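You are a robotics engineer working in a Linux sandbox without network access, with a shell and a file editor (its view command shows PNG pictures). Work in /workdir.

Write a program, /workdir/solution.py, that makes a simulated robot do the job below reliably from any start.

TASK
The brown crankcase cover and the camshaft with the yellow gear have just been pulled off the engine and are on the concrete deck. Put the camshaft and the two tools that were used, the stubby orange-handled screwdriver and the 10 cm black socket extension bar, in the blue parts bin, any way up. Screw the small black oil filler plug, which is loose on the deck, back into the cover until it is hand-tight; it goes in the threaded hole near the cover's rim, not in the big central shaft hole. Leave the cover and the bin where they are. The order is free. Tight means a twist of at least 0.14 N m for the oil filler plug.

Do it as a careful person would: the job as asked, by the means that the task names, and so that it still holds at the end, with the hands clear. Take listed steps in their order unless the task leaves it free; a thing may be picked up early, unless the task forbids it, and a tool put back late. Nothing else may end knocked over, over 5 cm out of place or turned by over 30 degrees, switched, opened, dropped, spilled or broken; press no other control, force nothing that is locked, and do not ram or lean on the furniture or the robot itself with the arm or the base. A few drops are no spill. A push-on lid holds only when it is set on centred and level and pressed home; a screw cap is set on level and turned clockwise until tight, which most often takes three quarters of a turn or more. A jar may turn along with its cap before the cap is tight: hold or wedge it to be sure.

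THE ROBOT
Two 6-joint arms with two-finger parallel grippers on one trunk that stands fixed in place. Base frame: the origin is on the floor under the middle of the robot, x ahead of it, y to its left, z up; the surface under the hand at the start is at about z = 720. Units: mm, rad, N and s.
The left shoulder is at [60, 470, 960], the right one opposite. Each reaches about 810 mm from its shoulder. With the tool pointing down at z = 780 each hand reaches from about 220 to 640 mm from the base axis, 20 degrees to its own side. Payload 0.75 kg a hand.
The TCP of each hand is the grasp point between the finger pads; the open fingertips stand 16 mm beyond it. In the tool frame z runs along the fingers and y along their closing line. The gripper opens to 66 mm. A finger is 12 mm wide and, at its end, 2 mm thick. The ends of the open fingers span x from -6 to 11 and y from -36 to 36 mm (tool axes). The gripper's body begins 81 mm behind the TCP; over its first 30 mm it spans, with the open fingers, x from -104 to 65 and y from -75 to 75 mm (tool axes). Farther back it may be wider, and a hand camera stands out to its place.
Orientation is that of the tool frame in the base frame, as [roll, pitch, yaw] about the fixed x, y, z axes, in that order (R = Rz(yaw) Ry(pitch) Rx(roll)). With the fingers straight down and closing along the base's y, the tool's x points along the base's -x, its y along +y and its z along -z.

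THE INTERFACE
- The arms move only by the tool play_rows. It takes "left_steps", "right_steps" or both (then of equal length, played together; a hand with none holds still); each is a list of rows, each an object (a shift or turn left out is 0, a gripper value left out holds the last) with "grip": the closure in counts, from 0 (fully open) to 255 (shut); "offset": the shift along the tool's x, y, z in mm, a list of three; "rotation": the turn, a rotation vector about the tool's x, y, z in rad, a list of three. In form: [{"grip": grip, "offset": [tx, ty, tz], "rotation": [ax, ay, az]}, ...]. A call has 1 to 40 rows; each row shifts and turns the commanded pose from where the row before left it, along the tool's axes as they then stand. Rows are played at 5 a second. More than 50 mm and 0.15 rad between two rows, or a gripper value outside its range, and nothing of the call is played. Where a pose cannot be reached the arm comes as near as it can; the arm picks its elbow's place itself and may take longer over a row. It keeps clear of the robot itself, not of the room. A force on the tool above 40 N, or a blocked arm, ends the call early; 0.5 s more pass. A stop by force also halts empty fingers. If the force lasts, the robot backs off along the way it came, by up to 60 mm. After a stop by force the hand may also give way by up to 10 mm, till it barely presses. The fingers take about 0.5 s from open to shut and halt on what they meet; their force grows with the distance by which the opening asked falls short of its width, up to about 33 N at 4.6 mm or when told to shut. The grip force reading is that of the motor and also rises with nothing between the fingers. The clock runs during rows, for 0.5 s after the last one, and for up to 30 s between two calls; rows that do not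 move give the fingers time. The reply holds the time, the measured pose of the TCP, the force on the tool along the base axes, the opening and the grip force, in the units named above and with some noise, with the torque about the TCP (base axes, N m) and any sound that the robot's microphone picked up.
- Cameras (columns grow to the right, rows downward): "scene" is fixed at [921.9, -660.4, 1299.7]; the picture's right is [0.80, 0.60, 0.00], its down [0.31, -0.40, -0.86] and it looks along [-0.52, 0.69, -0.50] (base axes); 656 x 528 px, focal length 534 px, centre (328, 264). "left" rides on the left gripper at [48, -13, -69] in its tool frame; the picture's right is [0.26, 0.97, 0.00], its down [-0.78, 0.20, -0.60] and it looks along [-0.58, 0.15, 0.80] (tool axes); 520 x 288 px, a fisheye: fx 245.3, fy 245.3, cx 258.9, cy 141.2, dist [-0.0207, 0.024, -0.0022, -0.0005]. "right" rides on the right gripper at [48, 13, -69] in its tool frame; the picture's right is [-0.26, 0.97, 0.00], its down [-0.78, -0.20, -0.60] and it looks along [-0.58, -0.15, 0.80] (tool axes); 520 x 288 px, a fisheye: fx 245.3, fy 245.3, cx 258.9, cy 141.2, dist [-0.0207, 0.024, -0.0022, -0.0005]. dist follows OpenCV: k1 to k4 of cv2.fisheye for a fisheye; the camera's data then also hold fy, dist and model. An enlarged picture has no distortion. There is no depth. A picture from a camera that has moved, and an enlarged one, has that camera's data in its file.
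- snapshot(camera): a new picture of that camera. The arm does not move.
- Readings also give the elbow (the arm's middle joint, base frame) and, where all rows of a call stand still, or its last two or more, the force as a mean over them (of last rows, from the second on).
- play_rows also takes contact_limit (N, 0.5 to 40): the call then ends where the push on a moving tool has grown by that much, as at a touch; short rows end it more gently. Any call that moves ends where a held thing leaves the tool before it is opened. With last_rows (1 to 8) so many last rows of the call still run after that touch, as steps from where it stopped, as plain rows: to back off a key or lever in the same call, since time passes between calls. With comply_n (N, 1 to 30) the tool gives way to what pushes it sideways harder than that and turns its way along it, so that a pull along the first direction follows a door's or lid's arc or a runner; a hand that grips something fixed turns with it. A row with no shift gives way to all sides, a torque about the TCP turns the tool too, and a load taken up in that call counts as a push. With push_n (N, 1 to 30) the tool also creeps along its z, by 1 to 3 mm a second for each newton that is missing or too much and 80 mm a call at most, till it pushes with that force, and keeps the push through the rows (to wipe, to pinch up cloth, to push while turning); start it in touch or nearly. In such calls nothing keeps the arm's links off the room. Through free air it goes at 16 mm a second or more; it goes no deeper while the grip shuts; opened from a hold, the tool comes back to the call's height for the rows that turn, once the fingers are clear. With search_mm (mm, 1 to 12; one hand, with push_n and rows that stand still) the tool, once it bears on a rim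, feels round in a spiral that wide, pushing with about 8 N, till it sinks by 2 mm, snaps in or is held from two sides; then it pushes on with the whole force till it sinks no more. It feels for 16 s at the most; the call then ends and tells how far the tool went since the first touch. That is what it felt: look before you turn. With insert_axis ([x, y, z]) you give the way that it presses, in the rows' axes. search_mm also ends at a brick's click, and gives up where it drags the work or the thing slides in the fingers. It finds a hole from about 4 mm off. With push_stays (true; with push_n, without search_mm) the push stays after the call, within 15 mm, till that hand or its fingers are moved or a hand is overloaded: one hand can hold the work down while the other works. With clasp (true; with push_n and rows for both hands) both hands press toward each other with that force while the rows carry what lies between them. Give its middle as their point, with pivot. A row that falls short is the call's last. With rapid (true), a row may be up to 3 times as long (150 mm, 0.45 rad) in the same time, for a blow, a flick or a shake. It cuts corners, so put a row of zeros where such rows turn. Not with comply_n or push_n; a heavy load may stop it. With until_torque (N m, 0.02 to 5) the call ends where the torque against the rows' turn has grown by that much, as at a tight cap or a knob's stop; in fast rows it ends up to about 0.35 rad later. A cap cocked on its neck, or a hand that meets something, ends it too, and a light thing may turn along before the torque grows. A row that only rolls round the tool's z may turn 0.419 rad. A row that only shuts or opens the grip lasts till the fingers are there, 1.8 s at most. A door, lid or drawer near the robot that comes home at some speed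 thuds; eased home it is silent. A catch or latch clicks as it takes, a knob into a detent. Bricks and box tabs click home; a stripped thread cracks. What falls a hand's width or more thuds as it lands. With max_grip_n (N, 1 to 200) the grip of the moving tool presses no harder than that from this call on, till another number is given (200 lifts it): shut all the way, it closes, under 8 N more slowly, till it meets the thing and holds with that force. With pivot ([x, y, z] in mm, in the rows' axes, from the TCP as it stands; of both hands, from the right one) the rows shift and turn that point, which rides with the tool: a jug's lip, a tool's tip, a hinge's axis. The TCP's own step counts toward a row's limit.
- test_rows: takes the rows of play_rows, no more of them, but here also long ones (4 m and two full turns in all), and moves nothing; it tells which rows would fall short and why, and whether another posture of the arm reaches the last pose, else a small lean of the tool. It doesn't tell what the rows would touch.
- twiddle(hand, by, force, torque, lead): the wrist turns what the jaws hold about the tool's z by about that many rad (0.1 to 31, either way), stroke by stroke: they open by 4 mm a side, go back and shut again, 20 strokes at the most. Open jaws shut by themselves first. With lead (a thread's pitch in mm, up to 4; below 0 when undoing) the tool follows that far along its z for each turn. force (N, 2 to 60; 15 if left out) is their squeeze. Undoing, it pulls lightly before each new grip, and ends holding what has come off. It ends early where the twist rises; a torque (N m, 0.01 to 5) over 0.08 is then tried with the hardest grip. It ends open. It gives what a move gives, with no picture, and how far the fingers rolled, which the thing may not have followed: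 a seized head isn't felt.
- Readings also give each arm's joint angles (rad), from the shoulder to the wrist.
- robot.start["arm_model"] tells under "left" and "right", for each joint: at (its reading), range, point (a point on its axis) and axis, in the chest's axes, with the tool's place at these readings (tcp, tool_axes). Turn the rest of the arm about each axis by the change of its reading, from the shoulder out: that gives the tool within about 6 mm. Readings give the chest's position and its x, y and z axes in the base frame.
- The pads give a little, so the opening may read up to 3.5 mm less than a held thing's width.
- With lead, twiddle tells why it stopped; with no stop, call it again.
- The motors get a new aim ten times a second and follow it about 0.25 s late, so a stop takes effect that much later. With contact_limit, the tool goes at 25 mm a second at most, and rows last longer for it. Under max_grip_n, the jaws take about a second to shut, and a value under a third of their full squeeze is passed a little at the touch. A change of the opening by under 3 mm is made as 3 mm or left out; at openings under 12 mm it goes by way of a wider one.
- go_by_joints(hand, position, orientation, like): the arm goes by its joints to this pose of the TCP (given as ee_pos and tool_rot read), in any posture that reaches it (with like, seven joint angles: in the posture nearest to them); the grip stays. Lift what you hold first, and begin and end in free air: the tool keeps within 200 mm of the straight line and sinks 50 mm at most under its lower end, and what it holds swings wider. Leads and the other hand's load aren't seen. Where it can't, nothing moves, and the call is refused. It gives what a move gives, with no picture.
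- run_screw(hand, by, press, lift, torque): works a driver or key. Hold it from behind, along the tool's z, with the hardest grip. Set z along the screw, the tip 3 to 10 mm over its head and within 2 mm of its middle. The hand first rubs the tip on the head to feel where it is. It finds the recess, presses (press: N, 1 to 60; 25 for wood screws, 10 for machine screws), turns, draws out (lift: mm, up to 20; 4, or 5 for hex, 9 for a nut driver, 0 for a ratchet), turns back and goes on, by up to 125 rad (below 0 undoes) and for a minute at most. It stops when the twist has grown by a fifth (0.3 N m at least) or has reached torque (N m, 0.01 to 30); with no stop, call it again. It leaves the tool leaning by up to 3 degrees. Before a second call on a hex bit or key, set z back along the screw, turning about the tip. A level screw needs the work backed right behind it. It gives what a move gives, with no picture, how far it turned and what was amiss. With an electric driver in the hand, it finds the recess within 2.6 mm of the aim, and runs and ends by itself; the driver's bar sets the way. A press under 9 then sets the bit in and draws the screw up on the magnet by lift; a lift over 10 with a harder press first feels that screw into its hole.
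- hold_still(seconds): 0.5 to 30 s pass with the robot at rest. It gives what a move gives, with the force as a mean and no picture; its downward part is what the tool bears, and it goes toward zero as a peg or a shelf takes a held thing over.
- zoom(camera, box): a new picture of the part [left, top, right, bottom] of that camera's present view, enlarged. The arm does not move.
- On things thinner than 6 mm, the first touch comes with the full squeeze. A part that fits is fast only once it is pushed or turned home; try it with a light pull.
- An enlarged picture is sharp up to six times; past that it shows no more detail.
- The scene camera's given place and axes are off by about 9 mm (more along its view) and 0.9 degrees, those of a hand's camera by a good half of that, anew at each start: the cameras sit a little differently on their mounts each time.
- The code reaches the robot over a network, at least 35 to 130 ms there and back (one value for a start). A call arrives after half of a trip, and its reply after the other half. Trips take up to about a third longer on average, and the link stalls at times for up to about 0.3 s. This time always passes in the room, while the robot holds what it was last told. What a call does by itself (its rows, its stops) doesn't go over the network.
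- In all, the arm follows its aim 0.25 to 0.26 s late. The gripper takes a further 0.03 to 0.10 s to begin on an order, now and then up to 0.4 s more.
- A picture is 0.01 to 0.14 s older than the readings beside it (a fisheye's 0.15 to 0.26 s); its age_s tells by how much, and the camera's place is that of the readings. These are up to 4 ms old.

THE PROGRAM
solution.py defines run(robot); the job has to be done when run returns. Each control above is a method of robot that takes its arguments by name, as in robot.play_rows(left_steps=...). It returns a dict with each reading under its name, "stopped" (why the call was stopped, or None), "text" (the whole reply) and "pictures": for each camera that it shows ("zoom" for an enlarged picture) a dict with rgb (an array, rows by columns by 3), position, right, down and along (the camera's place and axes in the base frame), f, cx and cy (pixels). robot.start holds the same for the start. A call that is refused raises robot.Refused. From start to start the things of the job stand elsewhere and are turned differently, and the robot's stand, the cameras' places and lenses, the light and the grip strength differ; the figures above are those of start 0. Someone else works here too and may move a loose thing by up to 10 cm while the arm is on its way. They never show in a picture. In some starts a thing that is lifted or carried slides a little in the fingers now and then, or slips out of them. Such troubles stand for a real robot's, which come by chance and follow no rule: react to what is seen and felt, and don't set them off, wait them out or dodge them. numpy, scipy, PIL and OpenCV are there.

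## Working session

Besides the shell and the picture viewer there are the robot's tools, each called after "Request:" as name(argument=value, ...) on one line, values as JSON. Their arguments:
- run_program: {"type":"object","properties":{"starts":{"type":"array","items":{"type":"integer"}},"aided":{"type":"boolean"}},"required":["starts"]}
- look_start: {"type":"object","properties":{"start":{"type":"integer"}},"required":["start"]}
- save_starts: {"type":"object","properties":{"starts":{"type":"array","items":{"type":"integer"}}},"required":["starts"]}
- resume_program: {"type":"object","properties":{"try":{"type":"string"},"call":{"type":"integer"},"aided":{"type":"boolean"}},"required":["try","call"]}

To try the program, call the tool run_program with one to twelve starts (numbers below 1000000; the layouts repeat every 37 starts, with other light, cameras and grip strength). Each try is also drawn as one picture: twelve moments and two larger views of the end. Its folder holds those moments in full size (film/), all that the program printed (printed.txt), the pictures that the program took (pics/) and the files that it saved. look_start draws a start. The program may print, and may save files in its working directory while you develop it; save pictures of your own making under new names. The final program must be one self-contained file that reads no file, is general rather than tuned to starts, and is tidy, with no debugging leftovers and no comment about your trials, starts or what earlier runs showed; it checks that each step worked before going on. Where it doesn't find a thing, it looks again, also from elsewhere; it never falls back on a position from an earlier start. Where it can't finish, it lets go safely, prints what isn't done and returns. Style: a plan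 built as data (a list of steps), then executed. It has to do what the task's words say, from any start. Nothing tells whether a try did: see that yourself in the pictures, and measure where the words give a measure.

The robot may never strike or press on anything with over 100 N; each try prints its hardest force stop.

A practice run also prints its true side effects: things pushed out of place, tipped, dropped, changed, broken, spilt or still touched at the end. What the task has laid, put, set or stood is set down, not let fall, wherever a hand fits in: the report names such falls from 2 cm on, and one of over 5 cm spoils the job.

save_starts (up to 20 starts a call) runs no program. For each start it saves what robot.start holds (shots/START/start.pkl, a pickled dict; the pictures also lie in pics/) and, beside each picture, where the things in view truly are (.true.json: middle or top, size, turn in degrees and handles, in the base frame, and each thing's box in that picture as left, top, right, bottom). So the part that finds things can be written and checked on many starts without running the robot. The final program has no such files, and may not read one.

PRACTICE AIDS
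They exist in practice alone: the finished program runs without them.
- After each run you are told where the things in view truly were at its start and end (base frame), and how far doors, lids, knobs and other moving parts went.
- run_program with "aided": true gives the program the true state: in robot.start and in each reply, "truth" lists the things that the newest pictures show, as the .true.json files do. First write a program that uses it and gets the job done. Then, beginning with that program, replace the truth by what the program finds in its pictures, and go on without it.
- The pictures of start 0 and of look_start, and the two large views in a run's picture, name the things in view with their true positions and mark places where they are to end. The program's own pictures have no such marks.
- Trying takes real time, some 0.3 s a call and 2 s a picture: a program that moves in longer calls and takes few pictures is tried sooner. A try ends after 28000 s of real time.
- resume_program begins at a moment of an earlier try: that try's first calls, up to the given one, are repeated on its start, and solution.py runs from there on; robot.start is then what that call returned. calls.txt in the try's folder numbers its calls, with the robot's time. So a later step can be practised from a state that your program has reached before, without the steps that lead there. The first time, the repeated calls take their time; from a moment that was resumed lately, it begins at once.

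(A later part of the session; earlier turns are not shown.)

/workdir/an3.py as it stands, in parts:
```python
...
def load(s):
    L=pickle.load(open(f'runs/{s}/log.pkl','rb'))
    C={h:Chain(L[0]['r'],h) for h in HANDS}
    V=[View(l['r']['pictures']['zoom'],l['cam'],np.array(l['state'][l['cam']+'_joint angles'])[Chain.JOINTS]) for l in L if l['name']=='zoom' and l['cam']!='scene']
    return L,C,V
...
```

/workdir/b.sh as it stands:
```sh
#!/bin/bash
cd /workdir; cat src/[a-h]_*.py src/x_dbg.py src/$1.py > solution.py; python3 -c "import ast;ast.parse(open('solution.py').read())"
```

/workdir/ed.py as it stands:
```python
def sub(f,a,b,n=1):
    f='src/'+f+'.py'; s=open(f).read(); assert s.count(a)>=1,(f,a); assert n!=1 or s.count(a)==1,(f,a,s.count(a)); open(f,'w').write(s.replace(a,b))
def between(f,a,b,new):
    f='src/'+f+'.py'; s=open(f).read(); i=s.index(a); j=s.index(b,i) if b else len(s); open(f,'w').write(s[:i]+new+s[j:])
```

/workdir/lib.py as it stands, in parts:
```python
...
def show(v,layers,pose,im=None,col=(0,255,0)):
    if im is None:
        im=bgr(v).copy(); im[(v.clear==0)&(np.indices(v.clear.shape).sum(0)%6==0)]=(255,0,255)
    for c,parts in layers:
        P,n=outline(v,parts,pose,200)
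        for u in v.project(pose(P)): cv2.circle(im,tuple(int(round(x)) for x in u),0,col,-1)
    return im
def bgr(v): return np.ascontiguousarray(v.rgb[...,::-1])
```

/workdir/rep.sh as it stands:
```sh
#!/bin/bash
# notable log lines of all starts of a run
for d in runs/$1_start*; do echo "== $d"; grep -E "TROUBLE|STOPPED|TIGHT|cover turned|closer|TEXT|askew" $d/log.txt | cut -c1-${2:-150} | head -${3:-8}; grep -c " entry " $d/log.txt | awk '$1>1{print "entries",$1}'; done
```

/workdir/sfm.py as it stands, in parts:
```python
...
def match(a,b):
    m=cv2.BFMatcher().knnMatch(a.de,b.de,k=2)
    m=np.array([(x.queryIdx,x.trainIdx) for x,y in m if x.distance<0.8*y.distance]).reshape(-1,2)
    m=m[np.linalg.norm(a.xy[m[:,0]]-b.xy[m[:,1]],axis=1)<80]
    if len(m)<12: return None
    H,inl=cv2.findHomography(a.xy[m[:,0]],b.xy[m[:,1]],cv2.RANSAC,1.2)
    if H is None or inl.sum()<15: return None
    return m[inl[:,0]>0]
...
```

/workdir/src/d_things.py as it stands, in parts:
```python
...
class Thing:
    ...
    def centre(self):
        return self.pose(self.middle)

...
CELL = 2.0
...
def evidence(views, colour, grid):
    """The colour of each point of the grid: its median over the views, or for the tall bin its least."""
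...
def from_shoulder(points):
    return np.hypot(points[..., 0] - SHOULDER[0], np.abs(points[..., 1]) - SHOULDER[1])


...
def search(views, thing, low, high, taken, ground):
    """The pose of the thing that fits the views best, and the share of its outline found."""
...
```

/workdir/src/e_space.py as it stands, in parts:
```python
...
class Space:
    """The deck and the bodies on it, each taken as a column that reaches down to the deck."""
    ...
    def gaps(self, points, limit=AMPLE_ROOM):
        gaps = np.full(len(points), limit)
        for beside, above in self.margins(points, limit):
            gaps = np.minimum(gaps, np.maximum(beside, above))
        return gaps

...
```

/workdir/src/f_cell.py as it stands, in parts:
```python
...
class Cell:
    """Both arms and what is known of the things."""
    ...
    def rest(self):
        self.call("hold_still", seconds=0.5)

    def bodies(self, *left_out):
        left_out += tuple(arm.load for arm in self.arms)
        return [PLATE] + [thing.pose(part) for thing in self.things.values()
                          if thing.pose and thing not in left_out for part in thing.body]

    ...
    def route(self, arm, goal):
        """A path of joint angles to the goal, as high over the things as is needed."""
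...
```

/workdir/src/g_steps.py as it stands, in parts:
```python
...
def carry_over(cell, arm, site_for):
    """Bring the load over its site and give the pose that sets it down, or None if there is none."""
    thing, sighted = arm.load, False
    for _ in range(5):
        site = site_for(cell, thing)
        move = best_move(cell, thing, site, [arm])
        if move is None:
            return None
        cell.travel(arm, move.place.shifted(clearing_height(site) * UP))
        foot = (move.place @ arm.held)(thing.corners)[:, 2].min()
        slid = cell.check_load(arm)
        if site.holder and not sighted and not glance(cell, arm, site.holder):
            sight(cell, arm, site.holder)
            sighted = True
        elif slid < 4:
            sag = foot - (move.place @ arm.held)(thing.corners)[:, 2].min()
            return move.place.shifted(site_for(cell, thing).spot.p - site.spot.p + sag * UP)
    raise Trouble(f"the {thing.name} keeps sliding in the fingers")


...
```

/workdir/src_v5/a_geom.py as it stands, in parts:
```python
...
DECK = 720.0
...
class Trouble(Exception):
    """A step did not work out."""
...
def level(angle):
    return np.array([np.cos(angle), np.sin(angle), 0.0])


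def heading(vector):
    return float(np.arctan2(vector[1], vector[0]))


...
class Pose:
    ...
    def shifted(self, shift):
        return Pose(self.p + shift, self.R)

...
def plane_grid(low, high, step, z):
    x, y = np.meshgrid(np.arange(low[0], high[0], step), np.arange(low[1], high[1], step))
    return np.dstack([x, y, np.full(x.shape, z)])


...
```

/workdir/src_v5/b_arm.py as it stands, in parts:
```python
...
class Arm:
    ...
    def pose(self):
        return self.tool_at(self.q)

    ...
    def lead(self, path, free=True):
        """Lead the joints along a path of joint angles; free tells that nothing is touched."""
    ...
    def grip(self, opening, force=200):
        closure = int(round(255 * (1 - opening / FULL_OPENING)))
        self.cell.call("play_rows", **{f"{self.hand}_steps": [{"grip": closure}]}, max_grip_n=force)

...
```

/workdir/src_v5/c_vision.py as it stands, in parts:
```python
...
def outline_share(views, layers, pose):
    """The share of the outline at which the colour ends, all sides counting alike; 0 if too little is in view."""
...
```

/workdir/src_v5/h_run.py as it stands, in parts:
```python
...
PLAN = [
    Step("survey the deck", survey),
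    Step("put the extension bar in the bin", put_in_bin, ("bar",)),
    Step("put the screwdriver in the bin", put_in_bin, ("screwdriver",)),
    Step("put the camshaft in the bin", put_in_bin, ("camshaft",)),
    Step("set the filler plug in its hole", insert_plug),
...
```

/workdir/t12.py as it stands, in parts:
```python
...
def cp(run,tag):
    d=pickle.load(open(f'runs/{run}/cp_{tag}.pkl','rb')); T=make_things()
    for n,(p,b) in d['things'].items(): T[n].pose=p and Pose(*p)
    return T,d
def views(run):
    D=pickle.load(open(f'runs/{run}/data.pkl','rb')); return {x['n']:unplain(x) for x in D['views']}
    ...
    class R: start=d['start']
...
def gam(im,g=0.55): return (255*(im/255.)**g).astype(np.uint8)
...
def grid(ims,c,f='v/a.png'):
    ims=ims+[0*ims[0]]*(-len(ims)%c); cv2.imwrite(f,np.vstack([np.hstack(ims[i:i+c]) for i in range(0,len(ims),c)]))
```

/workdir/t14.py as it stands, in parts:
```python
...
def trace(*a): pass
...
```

```bash
cd /workdir && export OMP_NUM_THREADS=1 OPENBLAS_NUM_THREADS=1 && cat > t34.py <<'E'
exec(open('t12.py').read())
V=views('038_start79'); T,d=cp('038_start79',0); bar=T['bar']
vs=[v for n,v in V.items() if 65<=n<=75]
spot=np.array([434.,114.])
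taken=[T[h].pose(T[h].corners) for h in('cover','bin','camshaft','screwdriver')]
for tk in (taken,[]):
    p,s=search(vs,bar,spot-170,spot+170,tk,0.0); print(s,p.p)
G=plane_grid(spot-170,spot+170,CELL,DECK+6); e=evidence(vs,'gloss',G)
e=cv2.cvtColor(np.clip(e*255,0,255).astype(np.uint8),cv2.COLOR_GRAY2BGR)
for b in taken: cv2.polylines(e,[cv2.convexHull(((b[:,:2]-spot+170)/CELL).round().astype(np.int32))],True,(0,0,255))
grid([cv2.resize(bgr(v),(450,450)) for v in vs]+[cv2.resize(e,(450,450))],4)
E
python3 t34.py
```

```text
0.7901575698603694 [252.1 229.3 726.6]
0.7901575698603694 [252.1 229.3 726.6]
```

View /workdir/v/a.png

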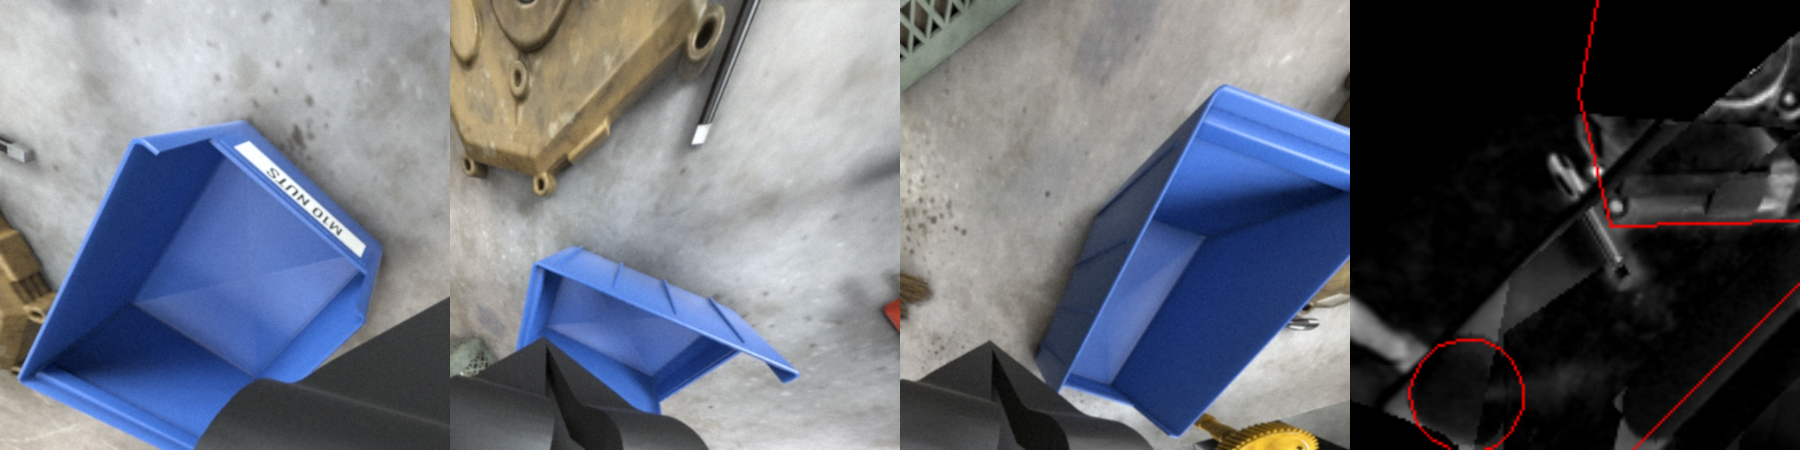

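```bash
cd /workdir && cat > src/x_exp16.py <<'E'
DROPPED=set()
def _travel(cell,arm,goal):
    path=cell.route(arm,goal)
    if arm.load and arm.load.name not in DROPPED and len(path)>6:
        DROPPED.add(arm.load.name)
        k=max(2,len(path)//5)
        arm.lead(path[:k]); trace('PRACTICE DROP',arm.load.name,arm.pose.p)
        arm.grip(arm.opening+14); cell.rest(); arm.grip(0)
        raise Trouble('practice drop')
    arm.lead(path)
Cell.travel=_travel
del PLAN[5]; del PLAN[1:4]
E
./b.sh x_exp16
```

```text
(no output)
```

Request:
run_program(starts=[107,108,109,81,77,79], aided=true)

```text
start 107: the program ran to its end; ended at 353 s after 208 calls; force stops 0; side effects: none; picture: runs/039_start107/film.png
truly, at the start (base frame, mm): camshaft middle [333.0, 259.0, 793.0], turned 76.0 degrees; parts bin top [645.0, 256.0, 724.0], turned -47.0 degrees; stubby screwdriver middle [385.0, 395.0, 734.0], turned 123.0 degrees; parts bin middle [645.0, 256.0, 782.0], turned -47.0 degrees; extension bar middle [244.0, 101.0, 729.0], turned -73.0 degrees; crankcase cover middle [408.0, -86.0, 748.0], turned 180.0 degrees
truly, at the end (base frame, mm): camshaft middle [333.0, 259.0, 793.0], turned 76.0 degrees; parts bin top [645.0, 256.0, 724.0], turned -47.0 degrees; stubby screwdriver middle [385.0, 395.0, 734.0], turned 123.0 degrees; parts bin middle [645.0, 256.0, 782.0], turned -47.0 degrees; extension bar middle [244.0, 101.0, 729.0], turned -73.0 degrees; crankcase cover middle [408.0, -84.0, 748.0], turned -180.0 degrees; plaster flake middle [354.0, 659.0, 721.0], turned -40.0 degrees
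truly, parts that move: crankshaft turns from 0 (shut) to 360 (open) degrees: 0 at the start, 0 to 0 on the way, 0 at the end
Done: survey the deck.
Trouble (set the filler plug in its hole): practice drop.
Done: set the filler plug in its hole.
Done: move the hands clear.
The job is done.

start 108: the program ran to its end; ended at 309 s after 182 calls; force stops 0; side effects: none; picture: runs/039_start108/film.png
truly, at the start (base frame, mm): camshaft middle [250.0, 259.0, 793.0], turned -72.0 degrees; parts bin top [658.0, 255.0, 724.0], turned -54.0 degrees; stubby screwdriver middle [424.0, 246.0, 734.0], turned -98.0 degrees; parts bin middle [658.0, 255.0, 782.0], turned -54.0 degrees; extension bar middle [236.0, 129.0, 729.0], turned 72.0 degrees; crankcase cover middle [324.0, -146.0, 748.0], turned 109.0 degrees
truly, at the end (base frame, mm): camshaft middle [250.0, 259.0, 793.0], turned -72.0 degrees; parts bin top [658.0, 255.0, 724.0], turned -54.0 degrees; stubby screwdriver middle [424.0, 246.0, 734.0], turned -98.0 degrees; parts bin middle [658.0, 255.0, 782.0], turned -54.0 degrees; extension bar middle [236.0, 129.0, 729.0], turned 72.0 degrees; crankcase cover middle [324.0, -146.0, 748.0], turned 109.0 degrees; oil filler plug middle [388.0, -206.0, 786.0], turned -110.0 degrees; plaster flake middle [354.0, 609.0, 721.0], turned -40.0 degrees
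truly, parts that move: crankshaft turns from 0 (shut) to 360 (open) degrees: 0 at the start, 0 to 0 on the way, 0 at the end
Done: survey the deck.
Trouble (set the filler plug in its hole): practice drop.
Done: set the filler plug in its hole.
Done: move the hands clear.
The job is done.

start 109: the program ran to its end; ended at 513 s after 405 calls; force stops 0; side effects: oil plug tipped; picture: runs/039_start109/film.png
truly, at the start (base frame, mm): camshaft middle [349.0, 167.0, 793.0], turned -157.0 degrees; parts bin top [558.0, 156.0, 724.0], turned 164.0 degrees; stubby screwdriver middle [452.0, 368.0, 734.0], turned 157.0 degrees; parts bin middle [558.0, 156.0, 782.0], turned 164.0 degrees; extension bar middle [362.0, 49.0, 729.0], turned 89.0 degrees; crankcase cover middle [601.0, -215.0, 748.0], turned -20.0 degrees
truly, at the end (base frame, mm): camshaft middle [349.0, 167.0, 793.0], turned -157.0 degrees; parts bin top [558.0, 156.0, 724.0], turned 164.0 degrees; stubby screwdriver middle [452.0, 368.0, 734.0], turned 157.0 degrees; parts bin middle [558.0, 156.0, 782.0], turned 164.0 degrees; extension bar middle [362.0, 49.0, 729.0], turned 89.0 degrees; crankcase cover middle [601.0, -215.0, 748.0], turned -20.0 degrees
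truly, parts that move: crankshaft turns from 0 (shut) to 360 (open) degrees: 0 at the start, 0 to 0 on the way, 0 at the end
Done: survey the deck.
Trouble (set the filler plug in its hole): practice drop.
Trouble (set the filler plug in its hole): the plug was not found.
Trouble (set the filler plug in its hole): the plug was not found.
Trouble (set the filler plug in its hole): the plug was not found.
Trouble (set the filler plug in its hole): the plug was not found.
Done: move the hands clear.
NOT done: set the filler plug in its hole.

start 81: the program ran to its end; ended at 283 s after 168 calls; force stops 0; side effects: oil plug tipped; picture: runs/039_start81/film.png
truly, at the start (base frame, mm): camshaft middle [299.0, 254.0, 793.0], turned -129.0 degrees; parts bin top [561.0, 239.0, 724.0], turned -88.0 degrees; stubby screwdriver middle [446.0, 442.0, 734.0], turned -100.0 degrees; parts bin middle [561.0, 239.0, 782.0], turned -88.0 degrees; extension bar middle [301.0, 131.0, 729.0], turned 29.0 degrees; crankcase cover middle [537.0, -5.0, 748.0], turned -5.0 degrees
truly, at the end (base frame, mm): camshaft middle [299.0, 254.0, 793.0], turned -129.0 degrees; parts bin top [561.0, 239.0, 724.0], turned -88.0 degrees; stubby screwdriver middle [446.0, 442.0, 734.0], turned -100.0 degrees; parts bin middle [561.0, 239.0, 782.0], turned -88.0 degrees; extension bar middle [301.0, 131.0, 729.0], turned 29.0 degrees; crankcase cover middle [537.0, -5.0, 748.0], turned -5.0 degrees; plaster flake middle [404.0, 659.0, 721.0], turned -40.0 degrees
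Done: survey the deck.
Trouble (set the filler plug in its hole): practice drop.
Trouble (set the filler plug in its hole): no hand can take the plug where it lies.
Trouble (set the filler plug in its hole): no hand can take the plug where it lies.
Trouble (set the filler plug in its hole): no hand can take the plug where it lies.
Trouble (set the filler plug in its hole): no hand can take the plug where it lies.
Done: move the hands clear.
NOT done: set the filler plug in its hole.

start 77: the program ran to its end; ended at 205 s after 127 calls; force stops 0; side effects: none; picture: runs/039_start77/film.png
truly, at the start (base frame, mm): camshaft middle [272.0, 108.0, 793.0], turned -83.0 degrees; parts bin top [613.0, 286.0, 724.0], turned -133.0 degrees; stubby screwdriver middle [316.0, 530.0, 734.0], turned 74.0 degrees; parts bin middle [613.0, 286.0, 782.0], turned -133.0 degrees; extension bar middle [379.0, 101.0, 729.0], turned -79.0 degrees; crankcase cover middle [594.0, -28.0, 748.0], turned 12.0 degrees
truly, at the end (base frame, mm): camshaft middle [272.0, 108.0, 793.0], turned -83.0 degrees; parts bin top [613.0, 286.0, 724.0], turned -133.0 degrees; stubby screwdriver middle [316.0, 530.0, 734.0], turned 74.0 degrees; parts bin middle [613.0, 286.0, 782.0], turned -133.0 degrees; extension bar middle [379.0, 101.0, 729.0], turned -79.0 degrees; crankcase cover middle [594.0, -29.0, 748.0], turned 12.0 degrees; plaster flake middle [354.0, 659.0, 721.0], turned -40.0 degrees
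Done: survey the deck.
Trouble (set the filler plug in its hole): practice drop.
Done: set the filler plug in its hole.
Done: move the hands clear.
The job is done.

start 79: the program ran to its end; ended at 210 s after 131 calls; force stops 0; side effects: none; picture: runs/039_start79/film.png
truly, at the start (base frame, mm): camshaft middle [356.0, 242.0, 793.0], turned -122.0 degrees; parts bin top [578.0, 301.0, 724.0], turned -136.0 degrees; stubby screwdriver middle [332.0, 375.0, 734.0], turned -64.0 degrees; parts bin middle [578.0, 301.0, 782.0], turned -136.0 degrees; extension bar middle [358.0, 35.0, 729.0], turned 83.0 degrees; crankcase cover middle [566.0, 10.0, 748.0], turned -2.0 degrees; oil filler plug middle [600.0, -240.0, 738.0], turned 0.0 degrees
truly, at the end (base frame, mm): camshaft middle [356.0, 242.0, 793.0], turned -122.0 degrees; parts bin top [578.0, 301.0, 724.0], turned -136.0 degrees; stubby screwdriver middle [332.0, 375.0, 734.0], turned -64.0 degrees; parts bin middle [578.0, 301.0, 782.0], turned -136.0 degrees; extension bar middle [358.0, 35.0, 729.0], turned 83.0 degrees; crankcase cover middle [565.0, 8.0, 748.0], turned -2.0 degrees; plaster flake middle [404.0, 659.0, 721.0], turned -40.0 degrees
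Done: survey the deck.
Trouble (set the filler plug in its hole): practice drop.
Done: set the filler plug in its hole.
Done: move the hands clear.
The job is done.
```

```bash
cd /workdir; for s in 107 108 109 81; do echo "== $s"; grep -E "DROP|(recognise|closer) plug|at grasp|at place|TIGHT|STOP" runs/039_start$s/log.txt | grep -v "^\[45 " | cut -c1-125 | head -11; done; export OMP_NUM_THREADS=1 OPENBLAS_NUM_THREADS=1; cat > t35.py <<'E'
exec(open('t12.py').read())
import re
ims=[]
for s in (109,81):
    r=f'039_start{s}'; V=views(r)
    n=[int(l[1:].split()[0]) for l in open(f'runs/{r}/log.txt') if 'recognise plug' in l][1]
    ims+=[cv2.resize(gam(bgr(V[k]),0.8),(450,450)) for k in [k for k in sorted(V) if k<=n][-3:]]
    T,d=cp(r,1); p=T['plug'].pose
    print(s,T['plug'].centre,'tilt',np.degrees(np.arccos(p.R[2,2])).round(),'axis heading',np.degrees(heading(p.R[:,2])).round(),from_shoulder(p.p))
grid(ims,3)
E
python3 t35.py
```

```text
== 107
[63 109s] at grasp right [-0.2 -0.1 -0.8] lean 23.0
[68 115s] PRACTICE DROP plug [ 549.5 -192.1  811.7]
[85 142s] recognise plug 0.83 [ 547.6 -216.8  731.4] ground 0.0
[103 181s] at grasp right [0.3 0.1 1.6] lean 33.0
[110 198s] at place [4.1 0.9 1. ] spare 16 lean 27.0 foot, middle 0.0 16.0
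[123 217s] recognise plug 0.89 [ 548.7 -219.   734.9] ground 0.0
[131 233s] at grasp right [1.6 0.2 0.3] lean 20.0
[138 248s] at place [3.1 0.6 0.5] spare 13 lean 46.0 foot, middle 0.0 18.0
[151 269s] recognise plug 0.93 [ 547.5 -218.3  738.2] ground 0.0
[158 280s] at grasp right [ 1.3 -0.1  1.1] lean 23.0
== 108
[62 102s] at grasp right [ 0.2 -0.3  0. ] lean 23.0
[67 108s] PRACTICE DROP plug [ 519.2 -266.3  804.5]
[84 141s] recognise plug 0.88 [ 510.4 -185.6  732.1] ground 0.0
[100 169s] at grasp right [ 0.7 -0.7  0.2] lean 16.0
[107 182s] at place [ 1.  -0.6 -0.7] spare 16 lean 37.0 foot, middle 0.0 16.0
[110 186s] TIGHT [3.1 3.1 3.1] 0 1 plug>bring>put_on_deck>set_down>let_go>follow
[120 202s] recognise plug 0.84 [ 525.4 -140.8  735.1] ground 0.0
[127 217s] at grasp right [ 0.1 -0.9  1.3] lean 19.0
[134 231s] at place [ 3.4  1.4 -0.2] spare 12 lean 51.0 foot, middle 0.0 18.0
[137 235s] TIGHT [3.2 3.2 3.2] 0 1 plug>bring>put_on_deck>set_down>let_go>follow
[147 252s] recognise plug 0.99 [ 534.6 -150.6  738.3] ground 0.0
== 109
[63 101s] at grasp right [ 0.4  0.9 -0.9] lean 23.0
[68 107s] PRACTICE DROP plug [ 663.6 -399.   869.7]
[85 135s] recognise plug 0.15 [ 713.5 -241.7  738.3] ground 0.0
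[130 174s] recognise plug 0.32 [388.8  26.2 735.4] ground 0.0
[155 202s] recognise plug 0.34 [502.7 339.5 738.2] ground 0.0
[167 232s] recognise plug 0.15 [ 713.3 -241.5  738.3] ground 0.0
[212 270s] recognise plug 0.31 [389.   26.5 735.5] ground 0.0
[237 298s] recognise plug 0.33 [502.6 339.1 738.3] ground 0.0
[249 329s] recognise plug 0.16 [ 712.6 -238.3  735.7] ground 0.0
[294 368s] recognise plug 0.31 [507.8 336.8 734.1] ground 0.0
[319 395s] recognise plug 0.33 [502.7 339.2 738.4] ground 0.0
== 81
[62 100s] at grasp right [-0.5 -0.7  0.4] lean 23.0
[67 106s] PRACTICE DROP plug [ 564.8 -170.4  818.2]
[84 129s] recognise plug 0.5 [ 588.8 -129.1  737.7] ground 0.0
[93 144s] closer plug 0.97 [ 590.6 -128.1  731.1]
109 [ 663.6 -398.5  732. ] tilt 118.0 axis heading 0.0 591.8553134519119
81 [ 590.6 -128.1  731.1] tilt 118.0 axis heading 37.0 615.2504846557736
```

View /workdir/v/a.png

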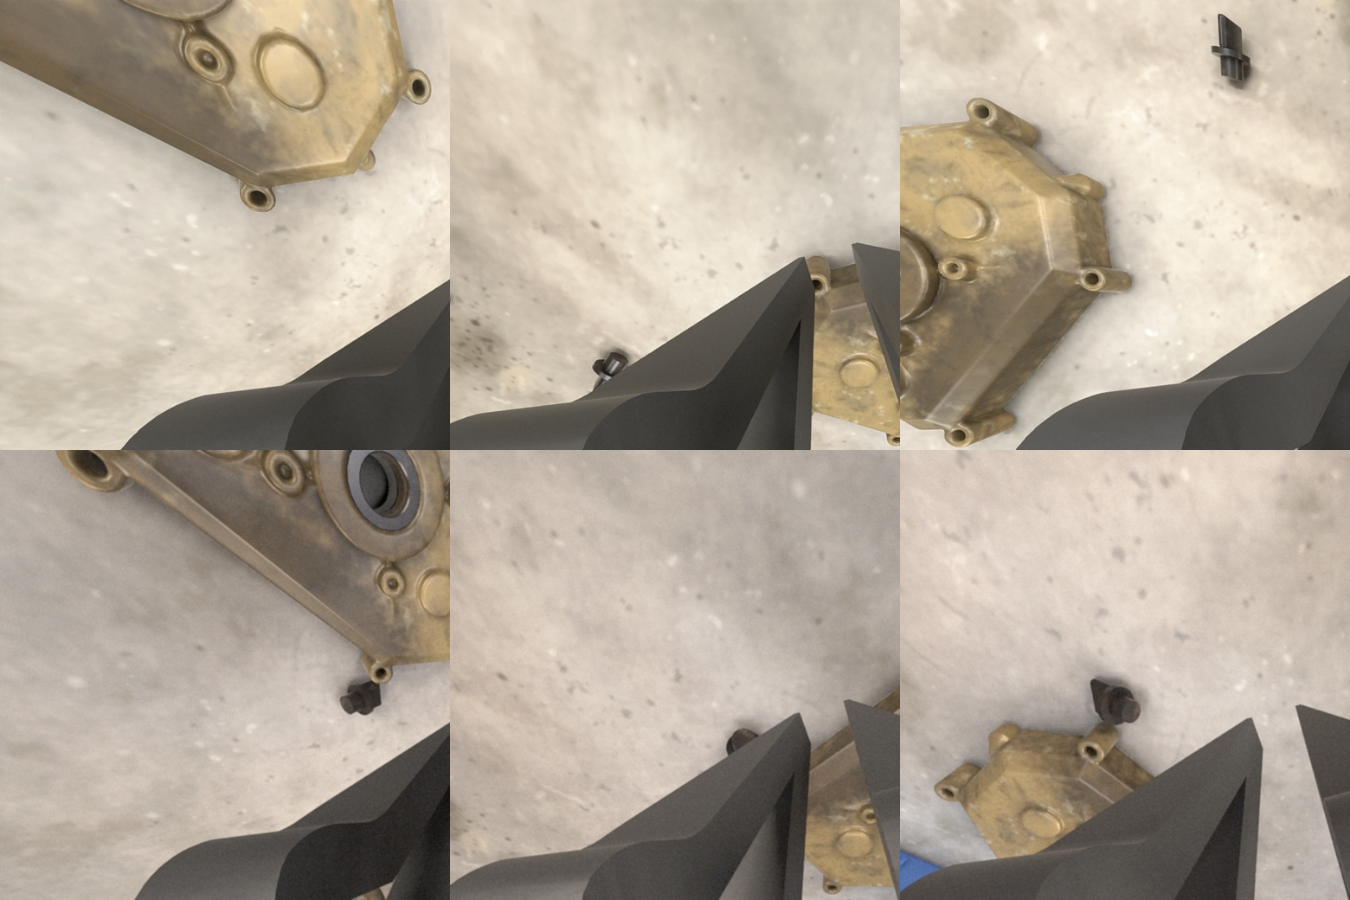

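```bash
cd /workdir && cat > t36.py <<'E'
import json,glob,re,numpy as np
KEY=dict(bar='extension bar',screwdriver='stubby screwdriver',camshaft='camshaft',plug='oil filler plug',cover='crankcase cover',bin='parts bin')
TR={}
for d in glob.glob('shots/*'):
    k=int(d.split('/')[1])%37
    for f in glob.glob(d+'/pics/*.true.json'):
        J=json.load(open(f)); J=J if isinstance(J,list) else J.get('things',J)
        for t in J:
            c=t.get('centre') or t.get('middle')
            if c: TR[k,t['name']]=np.array(c,float)
n=0;seen=set()
for f in sorted(glob.glob('runs/0[23]*/log.txt')):
    s=int(f.split('start')[1].split('/')[0]); k=s%37; seen.add(s)
    for l in open(f):
        m=re.match(r'\[45 \d+s\] recognise (\w+) ([\d.]+) \[(.*?)\]',l)
        if m and (k,KEY[m[1]]) in TR:
            d=np.array(m[3].split(),float)-TR[k,KEY[m[1]]]
            if np.hypot(*d[:2])>28 or float(m[2])<0.75: print(f[5:-8],m[1],m[2],d.round())
print(len(seen))
E
python3 t36.py | tail -30; grep -E "camshaft" runs/023_start6/log.txt | cut -c1-140 | head
```

```text
026_start8 cover 0.7 [-10.   2.   1.]
033_start31 bin 0.58 [0. 2. 0.]
034_start52 bin 0.26 [43.  3.  0.]
034_start62 bin 0.23 [23. 22.  0.]
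034_start65 bin 0.27 [ 26. -50.   1.]
40
[45 40s] recognise camshaft 0.96 [363.5 396.2 792.5] ground 0.0
[106 204s] confirm camshaft 0.03 [-1.2 -2.3  0. ]
[106 204s] TROUBLE the camshaft is no longer where it was
[117 220s] recognise camshaft 0.89 [379.7 416.  751.2] ground 0.0
[121 234s] confirm camshaft 0.68 [-1.8 -2.9  0.3]
[143 278s] recognise camshaft 0.5 [625.3 374.4 755. ] ground 4.0
[143 278s] STEP put the camshaft in the bin None
```

```bash
cd /workdir && python3 - <<'E'
from ed import *
sub('g_steps','''            if move is None:
                raise Trouble(f"no hand can take''','''            if move is None:
                thing.lost = True
                raise Trouble(f"no hand can take''')
E
cat > src/x_exp17.py <<'E'
SHIFTED=set()
_msure=make_sure_of
def make_sure_of(cell,*names):
    _msure(cell,*names)
    rng=np.random.default_rng(int(abs(cell.things['bar'].pose.p[0])*1000))
    for n in names:
        if n not in SHIFTED and n not in('bin','cover'):
            SHIFTED.add(n); t=cell.things[n]; sp=Space(cell.bodies(t)[1:])
            for _ in range(200):
                p=t.pose.shifted(rng.uniform(30,100)*level(rng.uniform(0,6.28)))
                if sp.gaps(p(t.corners)*(1,1,0),60).min()>40 and p.p[0]>230 and from_shoulder(p.p)<620: break
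            trace('PRACTICE SHIFT',n,p.p-t.pose.p); t.pose=p
E
./b.sh x_exp17
```

```text
(no output)
```

Request:
run_program(starts=[81,86,77,79,109,110,107,108], aided=true)

```text
start 81: the program ran to its end; ended at 737 s after 450 calls; force stops 0; side effects: none; picture: runs/040_start81/film.png
truly, at the start (base frame, mm): camshaft middle [299.0, 254.0, 793.0], turned -129.0 degrees; parts bin top [561.0, 239.0, 724.0], turned -88.0 degrees; stubby screwdriver middle [446.0, 442.0, 734.0], turned -100.0 degrees; parts bin middle [561.0, 239.0, 782.0], turned -88.0 degrees; extension bar middle [301.0, 131.0, 729.0], turned 29.0 degrees; crankcase cover middle [537.0, -5.0, 748.0], turned -5.0 degrees
truly, at the end (base frame, mm): camshaft middle [601.0, 245.0, 797.0], turned -109.0 degrees; parts bin top [561.0, 239.0, 724.0], turned -88.0 degrees; stubby screwdriver middle [551.0, 250.0, 742.0], turned 76.0 degrees; parts bin middle [561.0, 239.0, 782.0], turned -88.0 degrees; extension bar middle [521.0, 233.0, 733.0], turned 70.0 degrees; crankcase cover middle [537.0, -4.0, 748.0], turned -8.0 degrees; plaster flake middle [404.0, 659.0, 721.0], turned -40.0 degrees
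Done: survey the deck.
Trouble (put the extension bar in the bin): the bar is no longer where it was.
Done: put the extension bar in the bin.
Trouble (put the screwdriver in the bin): the screwdriver is no longer where it was.
Done: put the screwdriver in the bin.
Trouble (put the camshaft in the bin): the camshaft is no longer where it was.
Done: put the camshaft in the bin.
Trouble (set the filler plug in its hole): the plug is no longer where it was.
Done: set the filler plug in its hole.
The plug stands fast against 0.41 N m.
Done: screw the filler plug tight.
Done: move the hands clear.
The job is done.

start 86: the program ran to its end; ended at 828 s after 470 calls; force stops 0; side effects: none; picture: runs/040_start86/film.png
truly, at the start (base frame, mm): camshaft middle [424.0, 166.0, 793.0], turned 142.0 degrees; parts bin top [605.0, 201.0, 724.0], turned -163.0 degrees; stubby screwdriver middle [304.0, 287.0, 734.0], turned 32.0 degrees; parts bin middle [605.0, 201.0, 782.0], turned -163.0 degrees; extension bar middle [307.0, -2.0, 729.0], turned 163.0 degrees; crankcase cover middle [551.0, -139.0, 748.0], turned -5.0 degrees; oil filler plug middle [600.0, -290.0, 738.0], turned 0.0 degrees
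truly, at the end (base frame, mm): camshaft middle [604.0, 178.0, 797.0], turned 45.0 degrees; parts bin top [605.0, 201.0, 724.0], turned -163.0 degrees; stubby screwdriver middle [607.0, 220.0, 737.0], turned -174.0 degrees; parts bin middle [605.0, 201.0, 782.0], turned -163.0 degrees; extension bar middle [592.0, 258.0, 733.0], turned 167.0 degrees; crankcase cover middle [551.0, -146.0, 748.0], turned -6.0 degrees; plaster flake middle [404.0, 609.0, 721.0], turned -40.0 degrees; oil filler plug middle [469.0, -179.0, 782.0], turned -82.0 degrees
Done: survey the deck.
Trouble (put the extension bar in the bin): the bar is no longer where it was.
Done: put the extension bar in the bin.
Trouble (put the screwdriver in the bin): the screwdriver is no longer where it was.
Done: put the screwdriver in the bin.
Trouble (put the camshaft in the bin): the camshaft is no longer where it was.
Done: put the camshaft in the bin.
Trouble (set the filler plug in its hole): the plug is no longer where it was.
Done: set the filler plug in its hole.
The plug stands fast against 0.38 N m.
Done: screw the filler plug tight.
Done: move the hands clear.
The job is done.

start 77: the program ran to its end; ended at 721 s after 436 calls; force stops 0; side effects: none; picture: runs/040_start77/film.png
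truly, at the start (base frame, mm): camshaft middle [272.0, 108.0, 793.0], turned -83.0 degrees; parts bin top [613.0, 286.0, 724.0], turned -133.0 degrees; stubby screwdriver middle [316.0, 530.0, 734.0], turned 74.0 degrees; parts bin middle [613.0, 286.0, 782.0], turned -133.0 degrees; extension bar middle [379.0, 101.0, 729.0], turned -79.0 degrees; crankcase cover middle [594.0, -28.0, 748.0], turned 12.0 degrees
truly, at the end (base frame, mm): camshaft middle [626.0, 271.0, 797.0], turned 58.0 degrees; parts bin top [613.0, 286.0, 724.0], turned -133.0 degrees; stubby screwdriver middle [555.0, 330.0, 737.0], turned -129.0 degrees; parts bin middle [613.0, 286.0, 782.0], turned -133.0 degrees; extension bar middle [597.0, 305.0, 731.0], turned 70.0 degrees; crankcase cover middle [593.0, -31.0, 748.0], turned 11.0 degrees; plaster flake middle [354.0, 659.0, 721.0], turned -40.0 degrees
Done: survey the deck.
Trouble (put the extension bar in the bin): the bar is no longer where it was.
Done: put the extension bar in the bin.
Trouble (put the screwdriver in the bin): the screwdriver is no longer where it was.
Done: put the screwdriver in the bin.
Trouble (put the camshaft in the bin): the camshaft is no longer where it was.
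Done: put the camshaft in the bin.
Trouble (set the filler plug in its hole): the plug is no longer where it was.
Done: set the filler plug in its hole.
The plug stands fast against 0.36 N m.
Done: screw the filler plug tight.
Done: move the hands clear.
The job is done.

start 79: the program ran to its end; ended at 726 s after 425 calls; force stops 0; side effects: none; picture: runs/040_start79/film.png
truly, at the start (base frame, mm): camshaft middle [356.0, 242.0, 793.0], turned -122.0 degrees; parts bin top [578.0, 301.0, 724.0], turned -136.0 degrees; stubby screwdriver middle [332.0, 375.0, 734.0], turned -64.0 degrees; parts bin middle [578.0, 301.0, 782.0], turned -136.0 degrees; extension bar middle [358.0, 35.0, 729.0], turned 83.0 degrees; crankcase cover middle [566.0, 10.0, 748.0], turned -2.0 degrees; oil filler plug middle [600.0, -240.0, 738.0], turned 0.0 degrees
truly, at the end (base frame, mm): camshaft middle [593.0, 275.0, 797.0], turned -101.0 degrees; parts bin top [578.0, 301.0, 724.0], turned -135.0 degrees; stubby screwdriver middle [572.0, 313.0, 737.0], turned -133.0 degrees; parts bin middle [578.0, 301.0, 782.0], turned -135.0 degrees; extension bar middle [549.0, 331.0, 733.0], turned -1.0 degrees; crankcase cover middle [564.0, 8.0, 748.0], turned -2.0 degrees; plaster flake middle [404.0, 659.0, 721.0], turned -40.0 degrees
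Done: survey the deck.
Trouble (put the extension bar in the bin): the bar is no longer where it was.
Done: put the extension bar in the bin.
Trouble (put the screwdriver in the bin): the screwdriver is no longer where it was.
Done: put the screwdriver in the bin.
Trouble (put the camshaft in the bin): the camshaft is no longer where it was.
Done: put the camshaft in the bin.
Trouble (set the filler plug in its hole): the plug is no longer where it was.
Done: set the filler plug in its hole.
The plug stands fast against 0.38 N m.
Done: screw the filler plug tight.
Done: move the hands clear.
The job is done.

start 109: the program ran to its end; ended at 1532 s after 1008 calls; force stops 0; side effects: none; picture: runs/040_start109/film.png
truly, at the start (base frame, mm): camshaft middle [349.0, 167.0, 793.0], turned -157.0 degrees; parts bin top [558.0, 156.0, 724.0], turned 164.0 degrees; stubby screwdriver middle [452.0, 368.0, 734.0], turned 157.0 degrees; parts bin middle [558.0, 156.0, 782.0], turned 164.0 degrees; extension bar middle [362.0, 49.0, 729.0], turned 89.0 degrees; crankcase cover middle [601.0, -215.0, 748.0], turned -20.0 degrees
truly, at the end (base frame, mm): camshaft middle [546.0, 122.0, 797.0], turned -33.0 degrees; parts bin top [558.0, 156.0, 724.0], turned 164.0 degrees; stubby screwdriver middle [579.0, 182.0, 737.0], turned 4.0 degrees; parts bin middle [558.0, 156.0, 782.0], turned 164.0 degrees; extension bar middle [570.0, 205.0, 733.0], turned -36.0 degrees; crankcase cover middle [592.0, -222.0, 748.0], turned -25.0 degrees; oil filler plug middle [504.0, -226.0, 782.0], turned -91.0 degrees
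Done: survey the deck.
Trouble (put the extension bar in the bin): the bar is no longer where it was.
Done: put the extension bar in the bin.
Trouble (put the screwdriver in the bin): the screwdriver is no longer where it was.
Done: put the screwdriver in the bin.
Trouble (put the camshaft in the bin): the camshaft is no longer where it was.
Done: put the camshaft in the bin.
Trouble (set the filler plug in its hole): the plug is no longer where it was.
Done: set the filler plug in its hole.
Trouble (screw the filler plug tight): the cover was not found.
Trouble (screw the filler plug tight): the cover was not found.
Trouble (screw the filler plug tight): the cover was not found.
Trouble (screw the filler plug tight): the cover was not found.
Trouble (screw the filler plug tight): the cover was not found.
Done: move the hands clear.
NOT done: screw the filler plug tight.

start 110: the program ran to its end; ended at 728 s after 424 calls; force stops 0; side effects: none; picture: runs/040_start110/film.png
truly, at the start (base frame, mm): camshaft middle [473.0, 258.0, 793.0], turned 147.0 degrees; stubby screwdriver middle [473.0, 440.0, 734.0], turned -80.0 degrees; parts bin middle [683.0, 346.0, 782.0], turned -177.0 degrees; extension bar middle [374.0, 55.0, 729.0], turned -121.0 degrees; crankcase cover middle [588.0, -75.0, 748.0], turned 14.0 degrees
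truly, at the end (base frame, mm): camshaft middle [676.0, 306.0, 797.0], turned 60.0 degrees; stubby screwdriver middle [675.0, 344.0, 737.0], turned -176.0 degrees; parts bin middle [683.0, 346.0, 782.0], turned -177.0 degrees; extension bar middle [692.0, 375.0, 733.0], turned 156.0 degrees; crankcase cover middle [588.0, -74.0, 748.0], turned 13.0 degrees; plaster flake middle [454.0, 659.0, 721.0], turned -40.0 degrees; oil filler plug middle [522.0, -132.0, 782.0], turned -28.0 degrees
Done: survey the deck.
Trouble (put the extension bar in the bin): the bar is no longer where it was.
Done: put the extension bar in the bin.
Trouble (put the screwdriver in the bin): the screwdriver is no longer where it was.
Done: put the screwdriver in the bin.
Trouble (put the camshaft in the bin): the camshaft is no longer where it was.
Done: put the camshaft in the bin.
Trouble (set the filler plug in its hole): the plug is no longer where it was.
Done: set the filler plug in its hole.
The plug stands fast against 0.50 N m.
Done: screw the filler plug tight.
Done: move the hands clear.
The job is done.

start 107: the program ran to its end; ended at 765 s after 444 calls; force stops 0; side effects: none; picture: runs/040_start107/film.png
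truly, at the start (base frame, mm): camshaft middle [333.0, 259.0, 793.0], turned 76.0 degrees; parts bin top [645.0, 256.0, 724.0], turned -47.0 degrees; stubby screwdriver middle [385.0, 395.0, 734.0], turned 123.0 degrees; parts bin middle [645.0, 256.0, 782.0], turned -47.0 degrees; extension bar middle [244.0, 101.0, 729.0], turned -73.0 degrees; crankcase cover middle [408.0, -86.0, 748.0], turned 180.0 degrees
truly, at the end (base frame, mm): camshaft middle [673.0, 285.0, 797.0], turned -40.0 degrees; parts bin top [645.0, 256.0, 724.0], turned -47.0 degrees; stubby screwdriver middle [611.0, 224.0, 737.0], turned 121.0 degrees; parts bin middle [645.0, 256.0, 782.0], turned -47.0 degrees; extension bar middle [650.0, 239.0, 729.0], turned -28.0 degrees; crankcase cover middle [412.0, -89.0, 748.0], turned 176.0 degrees; plaster flake middle [354.0, 659.0, 721.0], turned -40.0 degrees
Done: survey the deck.
Trouble (put the extension bar in the bin): the bar is no longer where it was.
Done: put the extension bar in the bin.
Trouble (put the screwdriver in the bin): the screwdriver is no longer where it was.
Done: put the screwdriver in the bin.
Trouble (put the camshaft in the bin): the camshaft is no longer where it was.
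Done: put the camshaft in the bin.
Trouble (set the filler plug in its hole): the plug is no longer where it was.
Done: set the filler plug in its hole.
The plug stands fast against 0.34 N m.
Done: screw the filler plug tight.
Done: move the hands clear.
The job is done.

start 108: the program ran to its end; ended at 793 s after 447 calls; force stops 0; side effects: none; picture: runs/040_start108/film.png
truly, at the start (base frame, mm): camshaft middle [250.0, 259.0, 793.0], turned -72.0 degrees; parts bin top [658.0, 255.0, 724.0], turned -54.0 degrees; stubby screwdriver middle [424.0, 246.0, 734.0], turned -98.0 degrees; parts bin middle [658.0, 255.0, 782.0], turned -54.0 degrees; extension bar middle [236.0, 129.0, 729.0], turned 72.0 degrees; crankcase cover middle [324.0, -146.0, 748.0], turned 109.0 degrees
truly, at the end (base frame, mm): camshaft middle [671.0, 273.0, 797.0], turned 78.0 degrees; parts bin top [658.0, 255.0, 724.0], turned -54.0 degrees; stubby screwdriver middle [645.0, 239.0, 737.0], turned 118.0 degrees; parts bin middle [658.0, 255.0, 782.0], turned -54.0 degrees; extension bar middle [608.0, 223.0, 733.0], turned -91.0 degrees; crankcase cover middle [328.0, -146.0, 748.0], turned 108.0 degrees; oil filler plug middle [391.0, -207.0, 782.0], turned -111.0 degrees; plaster flake middle [354.0, 609.0, 721.0], turned -40.0 degrees
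truly, parts that move: crankshaft turns from 0 (shut) to 360 (open) degrees: 0 at the start, 0 to 0 on the way, 0 at the end
Done: survey the deck.
Trouble (put the extension bar in the bin): the bar is no longer where it was.
Done: put the extension bar in the bin.
Trouble (put the screwdriver in the bin): the screwdriver is no longer where it was.
Done: put the screwdriver in the bin.
Trouble (put the camshaft in the bin): the camshaft is no longer where it was.
Done: put the camshaft in the bin.
Trouble (set the filler plug in its hole): the plug is no longer where it was.
Done: set the filler plug in its hole.
The plug stands fast against 0.32 N m.
Done: screw the filler plug tight.
Done: move the hands clear.
The job is done.
```

```bash
cd /workdir; grep -E "(recognise|closer|confirm) cover|TROUBLE|tighten" runs/040_start109/log.txt | cut -c1-140 | head -20; echo; grep -h -E "(recognise|closer) cover" runs/03[3479]*/log.txt runs/040*/log.txt | awk '{print $5}' | sort -n | tr '\n' ' '; ./rep.sh 040 | grep -v "no longer" | head -40
```

```text
[45 37s] recognise cover 0.87 [ 589.6 -217.9  749. ] ground 0.0
[50 78s] TROUBLE the bar is no longer where it was
[93 170s] TROUBLE the screwdriver is no longer where it was
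[136 262s] TROUBLE the camshaft is no longer where it was
[188 366s] confirm cover 0.97 [ 0.7 -2.4 -1. ]
[192 374s] TROUBLE the plug is no longer where it was
[215 412s] confirm cover 0.97 [ 0.6 -2.4 -0.4]
[230 436s] confirm cover 1.0 [-0.4  0.4  0. ]
[407 700s] FORCE right 29 [-27.7, -5.0, -4.7] q2 0.89 screw_plug>tighten_plug>find>views_of>rest
[408 700s] recognise cover 0.63 [ 582.8 -222.5  748.3] ground 0.0
[417 716s] closer cover 0.51 [ 582.5 -222.3  748.2]
[462 755s] recognise cover 0.63 [ 582.7 -222.3  748.4] ground 0.0
[472 781s] closer cover 0.51 [ 582.7 -222.4  748.3]
[497 802s] recognise cover 0.58 [ 582.7 -222.2  748.5] ground 0.0
[507 830s] closer cover 0.52 [ 582.6 -222.4  748.3]
[507 830s] TROUBLE the cover was not found
[518 848s] recognise cover 0.67 [ 582.8 -222.6  748.3] ground 0.0
[544 897s] FORCE right 29 [-27.9, -4.7, -5.3] q2 0.89 screw_plug>tighten_plug>find>views_of>rest
[545 897s] recognise cover 0.64 [ 581.2 -223.3  748.5] ground 0.0
[554 912s] closer cover 0.49 [ 581.2 -222.7  748. ]

0.48 0.48 0.48 0.49 0.49 0.49 0.49 0.49 0.49 0.49 0.5 0.5 0.51 0.51 0.52 0.58 0.58 0.58 0.59 0.59 0.63 0.63 0.63 0.63 0.64 0.64 0.64 0.64 0.64 0.64 0.65 0.66 0.67 0.69 0.7 0.71 0.71 0.71 0.72 0.73 0.73 0.74 0.74 0.75 0.75 0.75 0.75 0.75 0.75 0.76 0.76 0.77 0.77 0.77 0.77 0.78 0.79 0.8 0.8 0.81 0.81 0.81 0.81 0.81 0.82 0.82 0.82 0.82 0.82 0.82 0.82 0.83 0.84 0.84 0.84 0.84 0.85 0.85 0.86 0.86 0.86 0.86 0.86 0.86 0.87 0.87 0.87 0.87 0.88 0.88 0.89 0.89 0.89 0.89 0.89 0.9 0.9 0.9 0.9 0.91 0.91 0.91 0.91 0.92 0.92 0.92 0.92 0.94 0.95 0.95 0.95 0.96 == runs/040_start107
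== runs/040_start108
entries 2
== runs/040_start109
[249 466s]   askew 0.76 0.75 4.0
[272 501s]   askew 0.83 0.85 2.0
[307 550s]   askew 0.85 0.86 3.0
[340 596s]   askew 0.83 0.85 2.0
== runs/040_start110
[245 463s]   askew 0.81 0.81 1.0
[273 503s]   askew 0.83 0.84 3.0
[304 545s]   askew 0.84 0.83 0.0
[337 590s]   askew 0.83 0.83 0.0
== runs/040_start77
entries 2
== runs/040_start79
== runs/040_start81
[419 678s]   askew 0.84 0.83 1.0
[449 727s]   askew 0.84 0.85 2.0
entries 3
== runs/040_start86
[469 820s]   askew 0.84 0.83 0.0
entries 4
```

```bash
cd /workdir && export OMP_NUM_THREADS=1 OPENBLAS_NUM_THREADS=1 && cat > t37.py <<'E'
exec(open('t12.py').read())
r='040_start109'; V=views(r); T,d=cp(r,5); c=T['cover']; ims=[]
for n in (408,417):
    vs=[V[k] for k in sorted(V) if k<=n][-3:]
    p,s=search(vs,c,c.centre[:2]-170,c.centre[:2]+170,[],0.0); print(s,[round(outline_share(vs,[l],p),2) for l in c.layers])
    for v in vs:
        im=gam(bgr(v),0.8).copy(); im[v.clear==0]//=2
        ims.append(cv2.resize(show(v,c.layers,p,im),(620,620),interpolation=cv2.INTER_CUBIC))
grid(ims,3)
E
python3 t37.py
```

```text
0.6270915949354102 [np.float64(0.0), np.float64(0.62), np.float64(1.0)]
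0.5121586158707229 [np.float64(0.0), np.float64(0.4), np.float64(1.0)]
```

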